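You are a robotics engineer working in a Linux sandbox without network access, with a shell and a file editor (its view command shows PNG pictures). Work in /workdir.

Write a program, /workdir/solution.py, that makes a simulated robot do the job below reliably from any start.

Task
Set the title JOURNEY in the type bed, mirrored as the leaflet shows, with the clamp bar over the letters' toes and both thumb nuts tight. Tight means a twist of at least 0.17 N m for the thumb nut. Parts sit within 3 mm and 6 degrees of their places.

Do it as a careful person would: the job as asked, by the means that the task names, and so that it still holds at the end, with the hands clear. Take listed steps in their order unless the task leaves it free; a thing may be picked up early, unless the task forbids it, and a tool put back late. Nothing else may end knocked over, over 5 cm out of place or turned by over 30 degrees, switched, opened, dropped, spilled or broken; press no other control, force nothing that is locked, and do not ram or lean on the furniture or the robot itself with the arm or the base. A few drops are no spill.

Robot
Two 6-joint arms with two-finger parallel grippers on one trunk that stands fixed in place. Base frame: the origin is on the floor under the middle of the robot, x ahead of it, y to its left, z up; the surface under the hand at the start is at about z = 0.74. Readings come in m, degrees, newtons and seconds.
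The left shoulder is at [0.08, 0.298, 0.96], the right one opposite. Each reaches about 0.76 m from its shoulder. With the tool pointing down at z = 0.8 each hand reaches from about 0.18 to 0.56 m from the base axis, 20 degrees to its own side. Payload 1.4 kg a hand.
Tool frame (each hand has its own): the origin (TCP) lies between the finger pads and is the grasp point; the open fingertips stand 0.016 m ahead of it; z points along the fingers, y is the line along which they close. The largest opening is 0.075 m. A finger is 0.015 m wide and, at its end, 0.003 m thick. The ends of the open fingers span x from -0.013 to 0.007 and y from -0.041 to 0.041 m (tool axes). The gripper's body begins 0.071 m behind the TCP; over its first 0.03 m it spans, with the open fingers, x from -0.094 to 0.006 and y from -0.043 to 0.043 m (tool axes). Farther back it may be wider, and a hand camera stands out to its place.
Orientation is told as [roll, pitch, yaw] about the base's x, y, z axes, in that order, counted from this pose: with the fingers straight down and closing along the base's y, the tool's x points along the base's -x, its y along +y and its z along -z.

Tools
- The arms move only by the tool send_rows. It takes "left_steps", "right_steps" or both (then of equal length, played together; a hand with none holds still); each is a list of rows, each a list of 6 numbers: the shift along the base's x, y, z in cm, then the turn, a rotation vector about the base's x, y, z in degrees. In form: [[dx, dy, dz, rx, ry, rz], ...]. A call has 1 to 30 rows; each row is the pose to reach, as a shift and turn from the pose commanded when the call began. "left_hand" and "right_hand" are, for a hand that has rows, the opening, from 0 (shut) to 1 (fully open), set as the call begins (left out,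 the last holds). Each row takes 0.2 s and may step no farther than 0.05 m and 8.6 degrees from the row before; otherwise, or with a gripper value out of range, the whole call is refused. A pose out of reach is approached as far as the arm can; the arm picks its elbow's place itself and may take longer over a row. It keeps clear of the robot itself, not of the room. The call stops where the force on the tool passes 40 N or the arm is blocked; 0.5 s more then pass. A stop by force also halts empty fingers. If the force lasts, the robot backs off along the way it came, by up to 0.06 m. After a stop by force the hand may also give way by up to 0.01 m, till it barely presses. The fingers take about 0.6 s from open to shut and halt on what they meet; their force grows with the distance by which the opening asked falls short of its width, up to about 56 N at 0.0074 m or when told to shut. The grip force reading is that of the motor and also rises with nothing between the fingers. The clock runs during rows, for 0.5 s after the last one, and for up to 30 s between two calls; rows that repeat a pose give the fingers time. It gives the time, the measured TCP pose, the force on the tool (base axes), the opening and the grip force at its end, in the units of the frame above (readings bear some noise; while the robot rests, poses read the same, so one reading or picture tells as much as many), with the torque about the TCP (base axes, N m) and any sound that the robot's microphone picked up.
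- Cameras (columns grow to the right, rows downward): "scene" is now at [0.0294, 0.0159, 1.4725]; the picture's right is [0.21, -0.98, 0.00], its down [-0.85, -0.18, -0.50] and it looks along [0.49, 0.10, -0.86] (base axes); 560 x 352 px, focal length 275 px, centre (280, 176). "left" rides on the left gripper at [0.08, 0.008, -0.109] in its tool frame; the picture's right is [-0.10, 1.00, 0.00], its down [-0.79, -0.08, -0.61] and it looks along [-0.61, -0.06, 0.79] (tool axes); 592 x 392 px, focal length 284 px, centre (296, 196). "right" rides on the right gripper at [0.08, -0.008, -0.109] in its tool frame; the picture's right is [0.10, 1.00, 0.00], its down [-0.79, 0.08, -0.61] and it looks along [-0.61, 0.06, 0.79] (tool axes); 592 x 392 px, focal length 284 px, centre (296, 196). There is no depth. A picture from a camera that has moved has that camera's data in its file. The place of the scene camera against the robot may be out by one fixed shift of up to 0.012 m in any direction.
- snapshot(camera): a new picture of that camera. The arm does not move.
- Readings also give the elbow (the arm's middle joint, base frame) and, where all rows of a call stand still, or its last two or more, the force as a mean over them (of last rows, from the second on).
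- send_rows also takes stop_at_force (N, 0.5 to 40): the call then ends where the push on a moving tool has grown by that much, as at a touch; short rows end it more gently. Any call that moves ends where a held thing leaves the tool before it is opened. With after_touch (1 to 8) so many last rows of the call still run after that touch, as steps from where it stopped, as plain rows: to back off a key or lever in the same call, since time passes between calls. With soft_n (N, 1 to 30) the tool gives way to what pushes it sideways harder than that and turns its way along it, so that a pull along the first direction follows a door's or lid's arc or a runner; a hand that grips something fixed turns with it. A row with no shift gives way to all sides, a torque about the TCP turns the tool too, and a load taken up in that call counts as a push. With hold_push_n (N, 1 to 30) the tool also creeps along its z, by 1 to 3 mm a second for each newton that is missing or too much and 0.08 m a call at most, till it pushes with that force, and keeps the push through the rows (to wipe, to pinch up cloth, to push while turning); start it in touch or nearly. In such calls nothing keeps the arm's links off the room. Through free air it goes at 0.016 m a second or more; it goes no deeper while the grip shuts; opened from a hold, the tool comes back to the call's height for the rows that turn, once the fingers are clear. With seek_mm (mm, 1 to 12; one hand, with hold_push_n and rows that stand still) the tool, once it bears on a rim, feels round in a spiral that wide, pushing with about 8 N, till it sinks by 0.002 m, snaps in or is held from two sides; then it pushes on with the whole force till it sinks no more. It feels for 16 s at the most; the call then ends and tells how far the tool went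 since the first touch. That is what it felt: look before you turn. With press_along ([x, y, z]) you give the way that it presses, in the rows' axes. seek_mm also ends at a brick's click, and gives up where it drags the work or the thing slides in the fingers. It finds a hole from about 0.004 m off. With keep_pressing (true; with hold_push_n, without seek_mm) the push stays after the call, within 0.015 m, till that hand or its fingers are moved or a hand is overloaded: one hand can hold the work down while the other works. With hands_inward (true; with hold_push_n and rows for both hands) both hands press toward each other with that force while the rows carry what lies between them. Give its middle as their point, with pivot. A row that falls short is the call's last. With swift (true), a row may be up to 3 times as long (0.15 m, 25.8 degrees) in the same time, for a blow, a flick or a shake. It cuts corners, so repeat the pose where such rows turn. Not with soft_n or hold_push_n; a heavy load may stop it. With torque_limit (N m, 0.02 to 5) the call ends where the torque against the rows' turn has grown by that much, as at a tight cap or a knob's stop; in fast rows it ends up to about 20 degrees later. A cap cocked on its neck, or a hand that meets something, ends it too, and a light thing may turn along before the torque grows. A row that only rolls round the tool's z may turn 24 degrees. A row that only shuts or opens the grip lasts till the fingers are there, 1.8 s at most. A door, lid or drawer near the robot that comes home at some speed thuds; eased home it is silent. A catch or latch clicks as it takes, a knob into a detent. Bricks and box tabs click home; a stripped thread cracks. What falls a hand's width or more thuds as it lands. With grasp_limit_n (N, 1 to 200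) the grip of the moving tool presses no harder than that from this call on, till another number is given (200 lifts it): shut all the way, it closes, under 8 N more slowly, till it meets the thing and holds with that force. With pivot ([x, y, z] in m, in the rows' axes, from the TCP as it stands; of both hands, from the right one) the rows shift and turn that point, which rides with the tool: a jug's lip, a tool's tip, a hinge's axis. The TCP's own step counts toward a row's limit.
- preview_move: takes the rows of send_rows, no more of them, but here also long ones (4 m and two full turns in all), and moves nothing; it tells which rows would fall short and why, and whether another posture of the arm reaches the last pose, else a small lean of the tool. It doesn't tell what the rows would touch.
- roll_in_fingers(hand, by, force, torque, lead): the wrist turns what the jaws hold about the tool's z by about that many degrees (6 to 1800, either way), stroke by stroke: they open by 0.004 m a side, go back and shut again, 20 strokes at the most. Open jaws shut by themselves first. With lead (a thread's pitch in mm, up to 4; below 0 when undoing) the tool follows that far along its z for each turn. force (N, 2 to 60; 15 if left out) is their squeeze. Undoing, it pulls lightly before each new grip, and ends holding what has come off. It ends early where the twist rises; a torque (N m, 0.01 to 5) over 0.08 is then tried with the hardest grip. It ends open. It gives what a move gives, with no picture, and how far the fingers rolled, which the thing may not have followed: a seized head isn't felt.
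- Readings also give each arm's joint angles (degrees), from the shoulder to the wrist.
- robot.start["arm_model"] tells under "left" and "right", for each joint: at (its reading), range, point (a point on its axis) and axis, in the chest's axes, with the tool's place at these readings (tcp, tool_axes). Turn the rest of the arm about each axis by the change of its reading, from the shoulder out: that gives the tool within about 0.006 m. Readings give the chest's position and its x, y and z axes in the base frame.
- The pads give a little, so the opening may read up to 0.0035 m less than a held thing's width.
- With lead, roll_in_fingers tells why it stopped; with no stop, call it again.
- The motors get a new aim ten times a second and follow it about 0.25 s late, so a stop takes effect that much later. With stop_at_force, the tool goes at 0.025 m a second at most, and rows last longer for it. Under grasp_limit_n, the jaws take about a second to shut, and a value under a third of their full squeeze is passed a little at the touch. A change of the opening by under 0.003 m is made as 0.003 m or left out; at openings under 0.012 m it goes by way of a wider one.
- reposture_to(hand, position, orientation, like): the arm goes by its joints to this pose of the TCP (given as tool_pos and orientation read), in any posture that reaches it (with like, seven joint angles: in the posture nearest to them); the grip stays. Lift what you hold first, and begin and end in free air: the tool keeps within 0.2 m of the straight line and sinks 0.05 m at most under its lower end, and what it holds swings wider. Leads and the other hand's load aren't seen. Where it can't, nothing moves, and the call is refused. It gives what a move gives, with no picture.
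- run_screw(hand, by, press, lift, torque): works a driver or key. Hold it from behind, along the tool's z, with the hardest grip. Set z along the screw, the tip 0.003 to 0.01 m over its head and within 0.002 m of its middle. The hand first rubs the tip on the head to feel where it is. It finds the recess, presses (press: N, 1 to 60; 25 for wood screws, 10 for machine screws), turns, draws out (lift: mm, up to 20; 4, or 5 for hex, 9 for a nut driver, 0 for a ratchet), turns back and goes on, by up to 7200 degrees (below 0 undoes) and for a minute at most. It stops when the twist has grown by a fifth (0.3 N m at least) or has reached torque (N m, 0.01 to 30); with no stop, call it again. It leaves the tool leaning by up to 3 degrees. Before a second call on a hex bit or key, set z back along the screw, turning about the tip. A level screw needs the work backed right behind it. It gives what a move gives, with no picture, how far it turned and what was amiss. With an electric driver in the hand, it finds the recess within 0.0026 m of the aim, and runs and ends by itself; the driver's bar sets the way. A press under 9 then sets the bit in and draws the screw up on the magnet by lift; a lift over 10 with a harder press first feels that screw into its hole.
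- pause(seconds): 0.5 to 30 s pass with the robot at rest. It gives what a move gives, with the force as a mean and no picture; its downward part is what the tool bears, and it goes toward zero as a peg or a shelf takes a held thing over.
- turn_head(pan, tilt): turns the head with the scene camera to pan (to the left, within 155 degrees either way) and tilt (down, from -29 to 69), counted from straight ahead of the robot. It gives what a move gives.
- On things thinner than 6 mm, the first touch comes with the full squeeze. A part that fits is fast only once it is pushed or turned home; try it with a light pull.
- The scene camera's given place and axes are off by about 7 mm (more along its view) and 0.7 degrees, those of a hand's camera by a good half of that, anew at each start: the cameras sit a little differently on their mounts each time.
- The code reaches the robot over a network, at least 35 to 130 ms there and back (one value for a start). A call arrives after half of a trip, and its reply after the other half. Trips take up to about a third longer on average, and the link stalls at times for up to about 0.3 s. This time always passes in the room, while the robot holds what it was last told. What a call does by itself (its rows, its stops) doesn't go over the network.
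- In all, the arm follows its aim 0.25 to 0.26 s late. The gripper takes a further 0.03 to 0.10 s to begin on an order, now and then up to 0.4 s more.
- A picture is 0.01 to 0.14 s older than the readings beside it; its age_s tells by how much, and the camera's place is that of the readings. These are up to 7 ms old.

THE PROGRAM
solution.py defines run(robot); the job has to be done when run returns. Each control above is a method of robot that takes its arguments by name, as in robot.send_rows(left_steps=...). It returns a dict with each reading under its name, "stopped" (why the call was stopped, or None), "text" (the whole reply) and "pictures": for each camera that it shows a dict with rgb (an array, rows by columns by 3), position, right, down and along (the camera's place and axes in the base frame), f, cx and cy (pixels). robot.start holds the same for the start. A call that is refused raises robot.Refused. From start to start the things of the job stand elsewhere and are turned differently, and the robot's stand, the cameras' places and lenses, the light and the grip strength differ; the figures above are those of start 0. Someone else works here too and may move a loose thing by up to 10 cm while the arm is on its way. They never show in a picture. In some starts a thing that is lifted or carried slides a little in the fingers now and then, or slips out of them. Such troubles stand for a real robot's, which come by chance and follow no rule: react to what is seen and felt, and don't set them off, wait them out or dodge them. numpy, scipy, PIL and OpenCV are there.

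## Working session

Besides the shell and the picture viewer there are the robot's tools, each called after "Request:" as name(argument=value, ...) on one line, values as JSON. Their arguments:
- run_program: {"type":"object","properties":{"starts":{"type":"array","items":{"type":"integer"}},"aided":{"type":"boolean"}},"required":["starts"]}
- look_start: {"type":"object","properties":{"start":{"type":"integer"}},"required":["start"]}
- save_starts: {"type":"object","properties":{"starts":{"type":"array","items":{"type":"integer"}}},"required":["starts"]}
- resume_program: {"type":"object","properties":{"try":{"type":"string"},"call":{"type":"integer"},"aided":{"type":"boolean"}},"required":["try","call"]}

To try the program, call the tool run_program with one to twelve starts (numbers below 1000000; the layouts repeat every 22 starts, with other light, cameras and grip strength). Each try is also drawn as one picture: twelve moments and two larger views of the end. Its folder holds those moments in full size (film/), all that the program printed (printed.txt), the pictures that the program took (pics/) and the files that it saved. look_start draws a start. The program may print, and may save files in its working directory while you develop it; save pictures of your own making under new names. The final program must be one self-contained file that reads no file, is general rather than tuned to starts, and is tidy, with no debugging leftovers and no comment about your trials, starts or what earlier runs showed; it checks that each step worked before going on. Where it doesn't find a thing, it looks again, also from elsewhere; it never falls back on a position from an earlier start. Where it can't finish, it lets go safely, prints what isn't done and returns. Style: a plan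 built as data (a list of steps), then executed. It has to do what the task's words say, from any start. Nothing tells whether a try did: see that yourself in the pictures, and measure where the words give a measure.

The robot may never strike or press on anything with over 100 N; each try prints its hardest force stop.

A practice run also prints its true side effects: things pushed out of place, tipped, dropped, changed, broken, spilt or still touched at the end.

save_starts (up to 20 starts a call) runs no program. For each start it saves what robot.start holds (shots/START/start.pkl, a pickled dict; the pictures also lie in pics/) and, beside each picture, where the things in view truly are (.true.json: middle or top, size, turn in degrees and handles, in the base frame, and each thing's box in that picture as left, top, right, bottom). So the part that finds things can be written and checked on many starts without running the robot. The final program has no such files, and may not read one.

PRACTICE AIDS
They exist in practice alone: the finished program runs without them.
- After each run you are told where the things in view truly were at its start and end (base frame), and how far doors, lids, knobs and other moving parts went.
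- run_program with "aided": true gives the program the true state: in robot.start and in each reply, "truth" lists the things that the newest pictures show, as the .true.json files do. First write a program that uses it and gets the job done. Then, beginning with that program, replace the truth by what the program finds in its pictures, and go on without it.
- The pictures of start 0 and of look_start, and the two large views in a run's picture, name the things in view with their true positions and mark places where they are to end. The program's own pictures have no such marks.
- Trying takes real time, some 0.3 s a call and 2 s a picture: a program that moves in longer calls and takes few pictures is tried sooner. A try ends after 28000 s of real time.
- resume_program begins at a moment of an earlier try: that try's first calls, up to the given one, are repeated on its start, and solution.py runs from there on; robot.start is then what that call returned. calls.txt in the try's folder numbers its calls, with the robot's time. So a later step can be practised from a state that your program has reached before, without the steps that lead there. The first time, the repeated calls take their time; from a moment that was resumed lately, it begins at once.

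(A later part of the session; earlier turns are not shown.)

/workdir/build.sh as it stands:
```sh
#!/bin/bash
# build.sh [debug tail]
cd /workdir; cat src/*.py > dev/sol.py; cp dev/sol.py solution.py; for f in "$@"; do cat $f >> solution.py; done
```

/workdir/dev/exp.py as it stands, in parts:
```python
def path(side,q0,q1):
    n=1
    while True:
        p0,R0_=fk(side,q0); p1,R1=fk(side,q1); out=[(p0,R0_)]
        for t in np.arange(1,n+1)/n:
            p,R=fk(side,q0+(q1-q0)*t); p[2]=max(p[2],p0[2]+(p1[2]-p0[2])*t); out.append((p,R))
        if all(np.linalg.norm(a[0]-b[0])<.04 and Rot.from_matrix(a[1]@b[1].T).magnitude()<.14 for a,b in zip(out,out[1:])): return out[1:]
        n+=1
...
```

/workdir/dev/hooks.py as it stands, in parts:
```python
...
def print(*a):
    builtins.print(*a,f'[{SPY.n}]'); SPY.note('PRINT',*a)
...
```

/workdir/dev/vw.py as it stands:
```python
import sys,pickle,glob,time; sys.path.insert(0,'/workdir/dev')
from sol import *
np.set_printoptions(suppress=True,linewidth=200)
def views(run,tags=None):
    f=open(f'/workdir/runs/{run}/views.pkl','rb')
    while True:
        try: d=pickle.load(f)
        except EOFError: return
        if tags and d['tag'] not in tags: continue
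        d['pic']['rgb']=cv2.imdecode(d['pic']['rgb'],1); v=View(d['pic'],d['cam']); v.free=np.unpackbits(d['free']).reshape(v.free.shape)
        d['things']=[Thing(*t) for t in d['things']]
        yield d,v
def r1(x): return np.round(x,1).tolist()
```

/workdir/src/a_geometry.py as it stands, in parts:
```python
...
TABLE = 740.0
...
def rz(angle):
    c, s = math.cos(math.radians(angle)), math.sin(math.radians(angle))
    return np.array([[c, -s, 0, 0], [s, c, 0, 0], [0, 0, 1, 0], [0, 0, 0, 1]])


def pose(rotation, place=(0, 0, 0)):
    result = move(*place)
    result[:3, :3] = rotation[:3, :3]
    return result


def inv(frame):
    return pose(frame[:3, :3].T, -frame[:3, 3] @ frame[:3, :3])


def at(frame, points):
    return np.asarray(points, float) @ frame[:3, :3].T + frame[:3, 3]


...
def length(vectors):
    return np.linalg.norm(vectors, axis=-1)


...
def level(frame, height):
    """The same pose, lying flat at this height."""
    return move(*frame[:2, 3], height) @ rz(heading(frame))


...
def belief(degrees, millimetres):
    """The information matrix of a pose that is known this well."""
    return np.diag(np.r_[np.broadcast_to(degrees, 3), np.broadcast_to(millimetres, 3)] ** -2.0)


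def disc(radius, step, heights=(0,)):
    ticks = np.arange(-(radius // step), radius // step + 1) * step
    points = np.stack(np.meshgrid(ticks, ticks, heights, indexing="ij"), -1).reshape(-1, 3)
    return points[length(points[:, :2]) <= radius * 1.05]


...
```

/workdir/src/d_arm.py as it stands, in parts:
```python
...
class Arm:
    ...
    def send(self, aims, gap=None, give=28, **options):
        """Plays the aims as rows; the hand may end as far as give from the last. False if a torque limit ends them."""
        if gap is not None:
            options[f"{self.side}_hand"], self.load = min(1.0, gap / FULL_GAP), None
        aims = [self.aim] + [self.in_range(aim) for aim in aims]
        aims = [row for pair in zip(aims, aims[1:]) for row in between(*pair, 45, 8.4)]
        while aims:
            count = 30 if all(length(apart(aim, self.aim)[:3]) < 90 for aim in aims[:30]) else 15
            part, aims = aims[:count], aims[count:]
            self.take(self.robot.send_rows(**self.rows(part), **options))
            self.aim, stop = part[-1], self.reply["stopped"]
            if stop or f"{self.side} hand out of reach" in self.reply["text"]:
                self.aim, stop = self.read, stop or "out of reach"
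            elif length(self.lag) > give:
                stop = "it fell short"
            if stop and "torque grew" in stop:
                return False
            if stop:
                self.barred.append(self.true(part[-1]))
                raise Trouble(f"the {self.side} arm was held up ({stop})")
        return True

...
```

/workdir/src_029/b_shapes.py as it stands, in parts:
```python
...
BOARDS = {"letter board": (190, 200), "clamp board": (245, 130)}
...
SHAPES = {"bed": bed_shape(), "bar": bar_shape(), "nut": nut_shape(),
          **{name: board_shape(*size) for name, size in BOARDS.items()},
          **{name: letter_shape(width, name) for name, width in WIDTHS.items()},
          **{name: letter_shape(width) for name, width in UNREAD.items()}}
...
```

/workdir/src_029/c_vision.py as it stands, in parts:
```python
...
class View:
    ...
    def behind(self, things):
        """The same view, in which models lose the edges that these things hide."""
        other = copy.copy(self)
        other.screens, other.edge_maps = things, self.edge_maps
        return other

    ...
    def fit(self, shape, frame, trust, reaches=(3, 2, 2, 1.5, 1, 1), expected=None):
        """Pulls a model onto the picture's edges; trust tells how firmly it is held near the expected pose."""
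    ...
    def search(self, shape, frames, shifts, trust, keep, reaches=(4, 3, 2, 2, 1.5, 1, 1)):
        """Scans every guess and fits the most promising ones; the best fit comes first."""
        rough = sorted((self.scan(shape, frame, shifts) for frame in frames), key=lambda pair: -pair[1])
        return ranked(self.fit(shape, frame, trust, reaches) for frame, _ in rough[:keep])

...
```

```bash
cd /workdir; sed -n 392,428p runs/029_start83/trace.txt | cut -c1-200 | sed -E 's/\(\[0\.[0-9., -]+\], -?[0-9.]+\)//; s/send_rows //'; cat dev/sheet.py
```

```text
262 2r[-0.09, -0.11, -0.09, 0.11, 0.1, -0.3] [0.3987, -0.077, 0.818] [-0.1, -0.3, 0.5] 0.0252 
   # reach miss [-0.3, -0.2, 0.2, 0.0, 0.3, 0.6] lag [0.4, 0.3, -0.5, -0.9, -1.4, -1.4]
263 snapshot camera=left 
   # load Y 0.88 change [-0.1, 0.6, 0.2, 0.6, 0.1, -0.7] gap 25.2 z 809.3 [0.4, -0.08, 0.801]
   # bed True 0.7 [355.2, -78.4, 746.4] 176.82 0.05  ('load in bed', [0.0, -0.4, -0.2, -56.3, 10.1, 51.4])
264 3r[0.09, -0.09, -1.1, 0.01, -0.44, 0.18] [0.399, -0.0787, 0.8086] [-0.1, 1.7, 0.1] 0.0252 
   # reach miss [-0.0, 0.4, -0.2, -0.6, -0.8, 1.6] lag [0.4, -0.1, -0.3, -0.3, -0.7, -3.0]
265 snapshot camera=left 
   # load Y 0.88 change [-0.1, 0.0, 0.0, 0.2, 0.0, -0.3] gap 25.2 z 800.2 [0.4, -0.082, 0.792]
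   # bed True 0.53 [357.3, -78.1, 744.8] 176.78 0.08  ('load in bed', [-0.1, -0.5, -0.2, -54.3, 12.3, 43.8])
266 2r[0.21, 0.07, -0.24, -0.09, -0.32, 0.1] [0.4003, -0.0788, 0.8063] [0.1, -0.3, -0.4] 0.0252 
267 2r[0.12, 0.08, -0.08, -0.31, 0.06, 0.08] [0.4014, -0.0787, 0.8053] [0.3, -0.6, 1.1] 0.0252 
   # reach miss [0.2, -0.2, -0.1, -0.6, -1.1, 0.1] lag [-0.1, 0.3, -0.2, 0.5, 0.9, -2.9]
268 snapshot camera=left 
   # load Y 0.87 change [-0.1, -0.1, -0.1, -0.0, -0.0, 0.1] gap 25.2 z 797.0 [0.402, -0.082, 0.789]
   # bed True 0.56 [365.4, -77.5, 741.0] 177.25 0.04  ('load in bed', [-0.3, 0.3, -0.4, -49.0, 13.5, 44.5])
269 3r[0.85, 0.21, -0.4, -0.26, 0.38, 0.46] [0.4096, -0.0748, 0.7995] [-1.0, 0.3, 0.8] 0.0252 
270 2r[0.02, -0.13, 0.12, -0.01, -0.03, 0.25] [0.4115, -0.0767, 0.8011] [-3.4, 4.0, -0.1] 0.0252 
   # reach miss [-0.1, 0.1, 0.2, 1.7, -0.1, -0.1] lag [-0.1, 0.2, -0.1, -0.9, -0.4, -1.5]
271 snapshot camera=left 
   # load Y 0.87 change [-0.1, 0.1, -0.0, 0.0, 0.0, -0.0] gap 25.2 z 792.9 [0.412, -0.081, 0.785]
   # bed True 0.61 [358.4, -76.6, 744.7] 177.01 0.09  ('load in bed', [-0.0, -0.2, 0.5, -66.2, 11.4, 36.5])
272 3r[-0.85, 0.08, 0.4, -0.02, -0.24, -0.51] [0.4012, -0.0748, 0.7997] [0.2, -1.5, -0.9] 0.0252 
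273 2r[0.18, -0.11, 0.54, -0.14, -0.43, 0.05] [0.4026, -0.076, 0.8041] [-0.4, 0.9, -0.5] 0.0252 
   # reach miss [0.0, 0.3, -0.0, -0.3, -0.1, -1.0] lag [-0.3, -0.6, -0.1, 1.2, -1.4, 4.9]
274 snapshot camera=left 
   # load Y 0.87 change [-0.0, -0.0, -0.0, 0.0, -0.0, -0.0] gap 25.2 z 795.7 [0.404, -0.079, 0.787]
   # bed True 0.54 [360.7, -78.6, 744.4] 177.26 0.06  ('load in bed', [-0.0, -0.2, -0.2, -54.5, 9.6, 39.9])
275 2r[0.2, -0.12, 0.04, -0.03, -0.14, 0.14] [0.4051, -0.0777, 0.8082] [0.5, 1.0, -0.1] 0.0252 
276 2r[0.02, 0.0, -0.25, 0.07, 0.21, 0.09] [0.4054, -0.0785, 0.8078] [0.2, -0.2, -0.1] 0.0252 
277 2r[-0.0, 0.06, -0.22, 0.15, 0.34, 0.05] [0.4058, -0.0785, 0.8067] [0.0, 0.5, 0.1] 0.0252 
   # reach miss [-0.3, -0.1, -0.0, 0.4, -0.8, 2.2] lag [0.2, 0.1, -0.0, 0.2, 0.5, -2.1]
278 snapshot camera=left 
   # load Y 0.87 change [-0.1, 0.1, -0.0, 0.0, 0.0, -0.0] gap 25.2 z 798.5 [0.406, -0.082, 0.79]
   # bed True 0.63 [357.0, -77.7, 745.8] 176.89 0.16  ('load in bed', [0.2, -0.2, 0.4, -61.8, 12.4, 41.0])
   # PRINT Trying to set the Y: the Y couldn't be lined up with the bed.
279 pause seconds=0.5 [0.22, -0.5296, 0.9499] [0.1, -0.1, 0.4] 0.0749 
import sys,cv2,numpy as np,glob
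# sheet.py run n1 n2 ... [crop=x0,y0,x1,y1] [cols=3] [s=scale]
run=sys.argv[1]; o=dict(crop='292,130,892,580',cols='3',s='0.75'); ns=[]
for a in sys.argv[2:]:
    if '=' in a: k,v=a.split('='); o[k]=v
    else: ns.append(a)
x0,y0,x1,y1=map(int,o['crop'].split(',')); cols=int(o['cols']); ims=[]
for n in ns:
    im=cv2.imread(f'runs/{run}/dbg_{int(n):04d}.jpg')[y0:y1,x0:x1]
    im=cv2.resize(im,None,fx=float(o['s']),fy=float(o['s']),interpolation=cv2.INTER_AREA if float(o['s'])<1 else cv2.INTER_CUBIC); cv2.putText(im,n,(5,20),0,.7,(0,255,255),2); ims.append(im)
while len(ims)%cols: ims.append(ims[0]*0)
cv2.imwrite('/tmp/sheet.png',np.vstack([np.hstack(ims[i:i+cols]) for i in range(0,len(ims),cols)]))
```

```bash
cd /workdir; python3 dev/sheet.py 029_start83 263 268 crop=0,0,1184,784 cols=2 s=0.8
```

```text
(no output)
```

View /tmp/sheet.png

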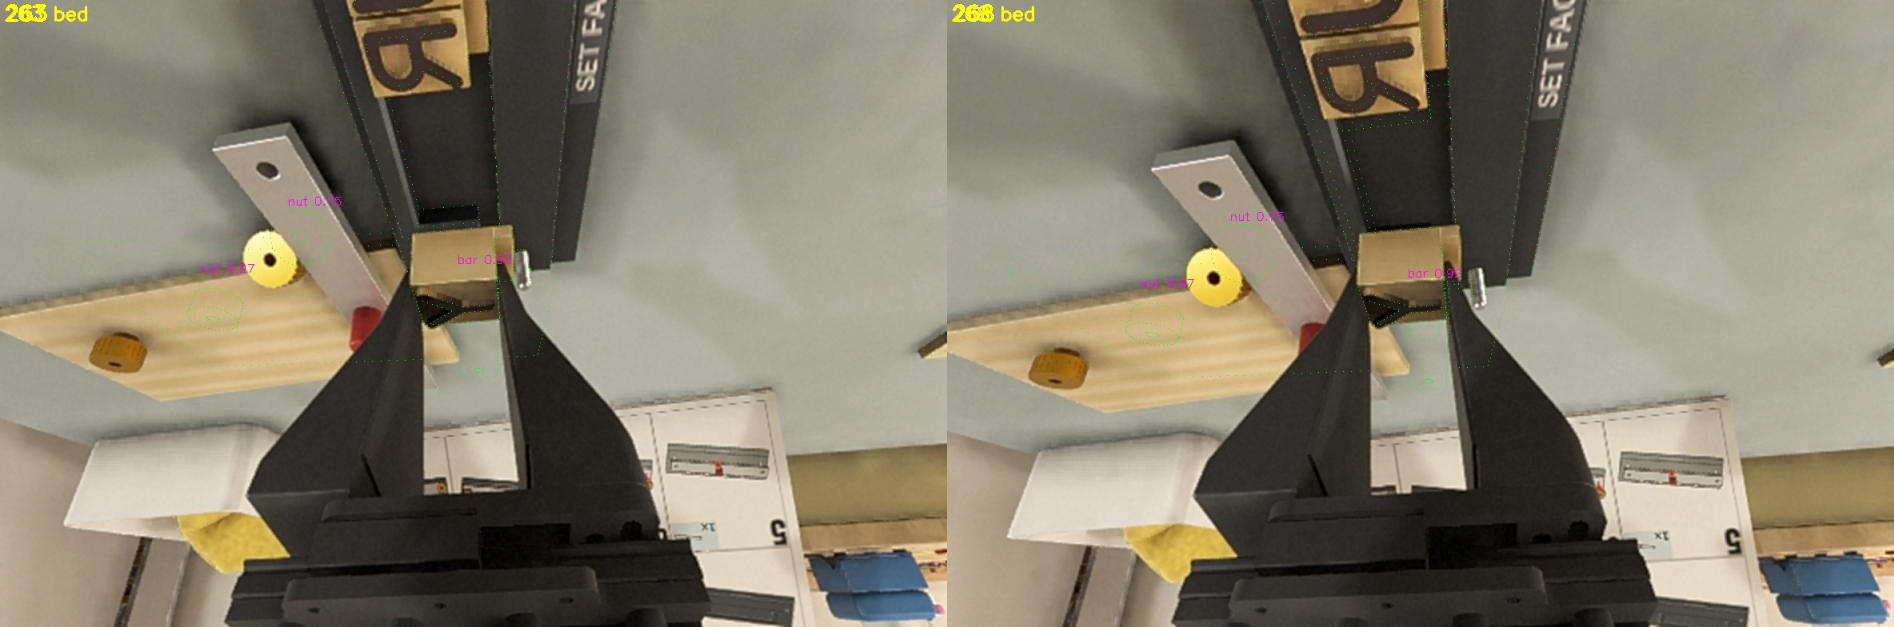

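```bash
cd /workdir; ./build.sh; cat > /tmp/t11.py <<'EOF'
import sys; sys.path.insert(0,'/workdir/dev')
from vw import *
run=sys.argv[1]
prev=None; bedshape=SHAPES['bed']
trust = belief((0.15, 0.15, 2), (5, 5, 1))
n=0
for d,v in views(run,['bed']):
    bed=d['things'][0]
    near=prev is not None and length(prev[0]-v.eye)<22
    if near:
        cur=prev[1]
        others=[t for t in d['things'][1:] if t.name not in BOARDS and t.score==0]
        vb=v.behind(others)
        A=vb.fit(bedshape,level(cur,cur[2,3]),trust,(3,2,2,1.5,1,1))
        B=vb.search(bedshape,[level(cur,TABLE)@rz(t) for t in (-2,0,2)],disc(9,3),trust,3,(4,3,2,2))[0]
        B=vb.search(bedshape,[level(B.pose,B.pose[2,3])],disc(2,1),trust,3,(2,1.5,1,1))[0]
        da,db=[at(inv(cur),f.pose[:3,3]) for f in (A,B)]
        n+=1
        if length(da-db)>1.5 or length(da)>2.5: print(run,d['n'],'A',r1(da),round(A.score,2),round(A.evidence),'B',r1(db),round(B.score,2),round(B.evidence),'prevscore',round(prev[2],2))
        best=A if A.evidence+4*min(length(db),10)-4*min(length(da),10)>B.evidence else B
        prev=(v.eye,best.pose,best.score)
    else:
        prev=(v.eye,bed.pose,0)
print(run,n)
EOF
export OMP_NUM_THREADS=1; for s in 73 74 75 76 77 78 79 80 81 82 83 84; do echo 029_start$s; done | xargs -P2 -I{} python3 /tmp/t11.py {} 2>&1 | cut -c1-130 | head -120
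```

```text
029_start73 97 A [-0.0, -0.7, 0.1] 0.04 -513 B [-7.4, 4.5, -1.0] 0.04 -461 prevscore 0
029_start73 99 A [0.0, -0.3, 0.0] 0.03 -624 B [3.7, -7.9, -0.7] 0.03 -609 prevscore 0
029_start73 102 A [-0.6, 0.6, -0.1] 0.04 -724 B [1.5, -9.4, -0.9] 0.04 -703 prevscore 0
029_start73 106 A [-0.8, 0.6, -0.2] 0.03 -680 B [0.8, -11.7, -0.5] 0.04 -671 prevscore 0.04
029_start73 106 A [-0.1, 0.2, 0.0] 0.04 -693 B [6.8, 1.3, -0.3] 0.04 -686 prevscore 0.03
029_start73 108 A [-1.7, -0.1, -0.1] 0.04 -608 B [7.3, -5.1, -0.6] 0.04 -591 prevscore 0
029_start73 116 A [-0.7, -0.4, 0.2] 0.04 -628 B [-0.2, -6.0, -0.5] 0.04 -600 prevscore 0
029_start73 119 A [-0.2, 0.5, 0.1] 0.03 -738 B [0.8, -12.5, -0.0] 0.05 -703 prevscore 0
029_start73 123 A [0.2, 0.2, 0.0] 0.03 -696 B [0.9, -12.0, -1.0] 0.04 -671 prevscore 0.03
029_start73 123 A [0.4, -0.0, -0.2] 0.03 -678 B [9.5, 3.1, -1.0] 0.04 -675 prevscore 0.03
029_start73 125 A [0.6, 0.1, 0.0] 0.03 -622 B [2.3, -7.5, -0.8] 0.03 -594 prevscore 0
029_start73 133 A [-0.5, -0.6, -0.1] 0.04 -619 B [4.6, -5.4, -0.8] 0.04 -606 prevscore 0
029_start73 136 A [0.3, 0.7, -0.1] 0.03 -746 B [-4.1, 3.0, -0.7] 0.03 -731 prevscore 0
029_start73 140 A [0.3, 0.9, 0.0] 0.04 -679 B [-0.8, -9.0, -0.7] 0.03 -679 prevscore 0.03
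029_start73 140 A [-0.1, 0.2, 0.1] 0.04 -680 B [11.4, 1.1, -0.2] 0.04 -681 prevscore 0.04
029_start73 142 A [0.5, -0.5, -0.2] 0.04 -618 B [2.9, -7.3, -0.9] 0.03 -594 prevscore 0
029_start73 150 A [-0.3, 0.3, 0.1] 0.04 -619 B [7.9, -6.5, -0.8] 0.03 -603 prevscore 0
029_start73 153 A [0.5, 0.6, 0.1] 0.04 -724 B [2.8, -11.4, -0.5] 0.04 -721 prevscore 0
029_start73 157 A [-0.5, 0.4, -0.0] 0.04 -678 B [4.3, 6.3, -0.8] 0.03 -655 prevscore 0.04
029_start73 157 A [-0.6, 0.2, 0.0] 0.04 -674 B [9.8, 1.2, -0.4] 0.04 -672 prevscore 0.04
029_start73 159 A [0.8, 0.6, -0.3] 0.04 -626 B [3.3, -4.1, -0.5] 0.04 -609 prevscore 0
029_start73 167 A [1.1, -0.5, -0.1] 0.04 -621 B [1.4, -7.1, -0.8] 0.04 -593 prevscore 0
029_start73 170 A [-0.2, 0.5, -0.1] 0.03 -728 B [-0.3, -10.9, -0.5] 0.04 -718 prevscore 0
029_start73 174 A [0.6, 0.8, 0.0] 0.03 -687 B [9.0, 0.1, -0.7] 0.03 -691 prevscore 0.03
029_start73 174 A [-0.4, 0.6, -0.0] 0.03 -699 B [-1.1, -3.1, -0.9] 0.03 -683 prevscore 0.03
029_start73 176 A [-1.5, -0.2, -0.1] 0.04 -618 B [0.0, -4.2, -0.6] 0.04 -604 prevscore 0
029_start73 184 A [-0.5, 0.3, -0.3] 0.04 -622 B [9.4, 0.2, -0.9] 0.04 -614 prevscore 0
029_start73 187 A [-0.5, 0.4, -0.2] 0.04 -735 B [2.0, -11.8, -0.6] 0.04 -739 prevscore 0
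029_start73 191 A [0.3, 0.1, 0.0] 0.03 -677 B [0.2, -11.2, -0.2] 0.04 -665 prevscore 0.04
029_start73 191 A [0.3, 0.4, 0.1] 0.03 -687 B [1.7, 2.9, -0.9] 0.04 -670 prevscore 0.03
029_start73 193 A [-0.4, 0.2, -0.2] 0.04 -612 B [10.0, 0.5, -0.8] 0.04 -592 prevscore 0
029_start73 31
029_start74 198 A [2.3, 0.5, -1.3] 0.71 298 B [0.8, 0.9, 0.1] 0.71 286 prevscore 0.72
029_start74 419 A [0.6, -0.4, 2.4] 0.75 421 B [0.6, -0.4, 2.5] 0.76 440 prevscore 0
029_start74 33
029_start75 172 A [0.9, -0.3, 1.4] 0.77 391 B [0.2, -1.0, -0.5] 0.8 404 prevscore 0.79
029_start75 13
029_start76 500 A [1.6, 2.1, 0.6] 0.73 307 B [1.7, 2.1, 0.7] 0.74 308 prevscore 0.78
029_start76 30
Traceback (most recent call last):
  File "/tmp/t11.py", line 7, in <module>
    for d,v in views(run,['bed']):
               ~~~~~^^^^^^^^^^^^^
  File "/workdir/dev/vw.py", line 5, in views
    f=open(f'/workdir/runs/{run}/views.pkl','rb')
FileNotFoundError: [Errno 2] No such file or directory: '/workdir/runs/029_start78/views.pkl'
029_start77 173 A [0.1, 0.9, -0.4] 0.75 506 B [1.1, 1.5, 1.8] 0.74 476 prevscore 0.77
029_start77 281 A [3.6, -0.2, 2.2] 0.78 331 B [4.2, -0.2, 2.4] 0.78 331 prevscore 0
029_start77 372 A [0.3, -0.4, 0.4] 0.75 259 B [-1.1, -0.9, -1.0] 0.75 254 prevscore 0
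029_start77 374 A [0.0, 0.0, -0.3] 0.76 254 B [-1.0, -0.4, -1.5] 0.74 243 prevscore 0.75
029_start77 388 A [-1.0, 0.1, 0.2] 0.76 303 B [-2.3, -0.5, -1.1] 0.75 292 prevscore 0.76
029_start77 405 A [0.2, -0.1, -0.1] 0.81 307 B [-2.8, -0.7, -2.2] 0.79 295 prevscore 0.8
029_start77 510 A [1.0, -1.0, 0.1] 0.73 499 B [-0.1, -1.8, -1.6] 0.65 375 prevscore 0.67
029_start77 26
029_start80 12
029_start79 183 A [0.0, 0.4, 0.3] 0.72 418 B [1.7, 0.4, 0.7] 0.76 469 prevscore 0.71
029_start79 208 A [-0.5, 0.2, -0.5] 0.72 329 B [1.3, 0.2, -0.1] 0.7 307 prevscore 0.75
029_start79 210 A [0.3, -0.0, 0.4] 0.75 340 B [1.9, -0.0, 0.6] 0.72 317 prevscore 0.72
029_start79 309 A [0.2, -0.3, 1.1] 0.74 262 B [2.3, -0.3, 1.1] 0.74 260 prevscore 0.72
029_start79 651 A [-0.1, 0.3, 1.8] 0.67 326 B [0.0, -1.1, 0.0] 0.83 542 prevscore 0
029_start79 29
029_start82 492 A [-0.4, -0.3, -0.4] 0.68 276 B [1.2, -0.3, -0.5] 0.67 256 prevscore 0
029_start82 25
029_start81 457 A [-2.3, 0.6, 1.1] 0.73 326 B [-1.7, 0.7, 0.4] 0.75 348 prevscore 0.7
029_start81 40
029_start84 320 A [2.8, -2.3, 0.9] 0.79 327 B [2.8, -2.3, 0.9] 0.79 326 prevscore 0.74
029_start84 375 A [1.9, -2.0, 0.3] 0.81 349 B [2.0, -2.0, 0.3] 0.81 351 prevscore 0.77
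029_start84 17
029_start83 265 A [-0.1, -0.0, 0.0] 0.76 288 B [-2.3, -0.4, -1.5] 0.58 145 prevscore 0
029_start83 268 A [-0.9, -0.7, 0.2] 0.74 290 B [-9.7, -1.7, -5.1] 0.57 141 prevscore 0.76
029_start83 274 A [1.4, 1.4, 0.9] 0.72 260 B [-3.6, 1.4, -1.2] 0.6 156 prevscore 0.73
029_start83 405 A [0.2, 0.5, 0.5] 0.76 286 B [-9.6, -0.4, -5.4] 0.54 105 prevscore 0.79
029_start83 423 A [-0.0, -0.2, 0.3] 0.77 286 B [-7.2, -0.2, -3.9] 0.54 104 prevscore 0.76
029_start83 765 A [-0.5, -0.6, 1.6] 0.78 356 B [-8.5, -1.0, -0.8] 0.65 250 prevscore 0
029_start83 767 A [-0.7, 0.5, 0.2] 0.77 338 B [-2.9, 0.2, -1.5] 0.76 341 prevscore 0.78
029_start83 772 A [-0.5, -0.2, 0.5] 0.77 329 B [-2.9, -0.5, -1.4] 0.73 306 prevscore 0.77
029_start83 46
```

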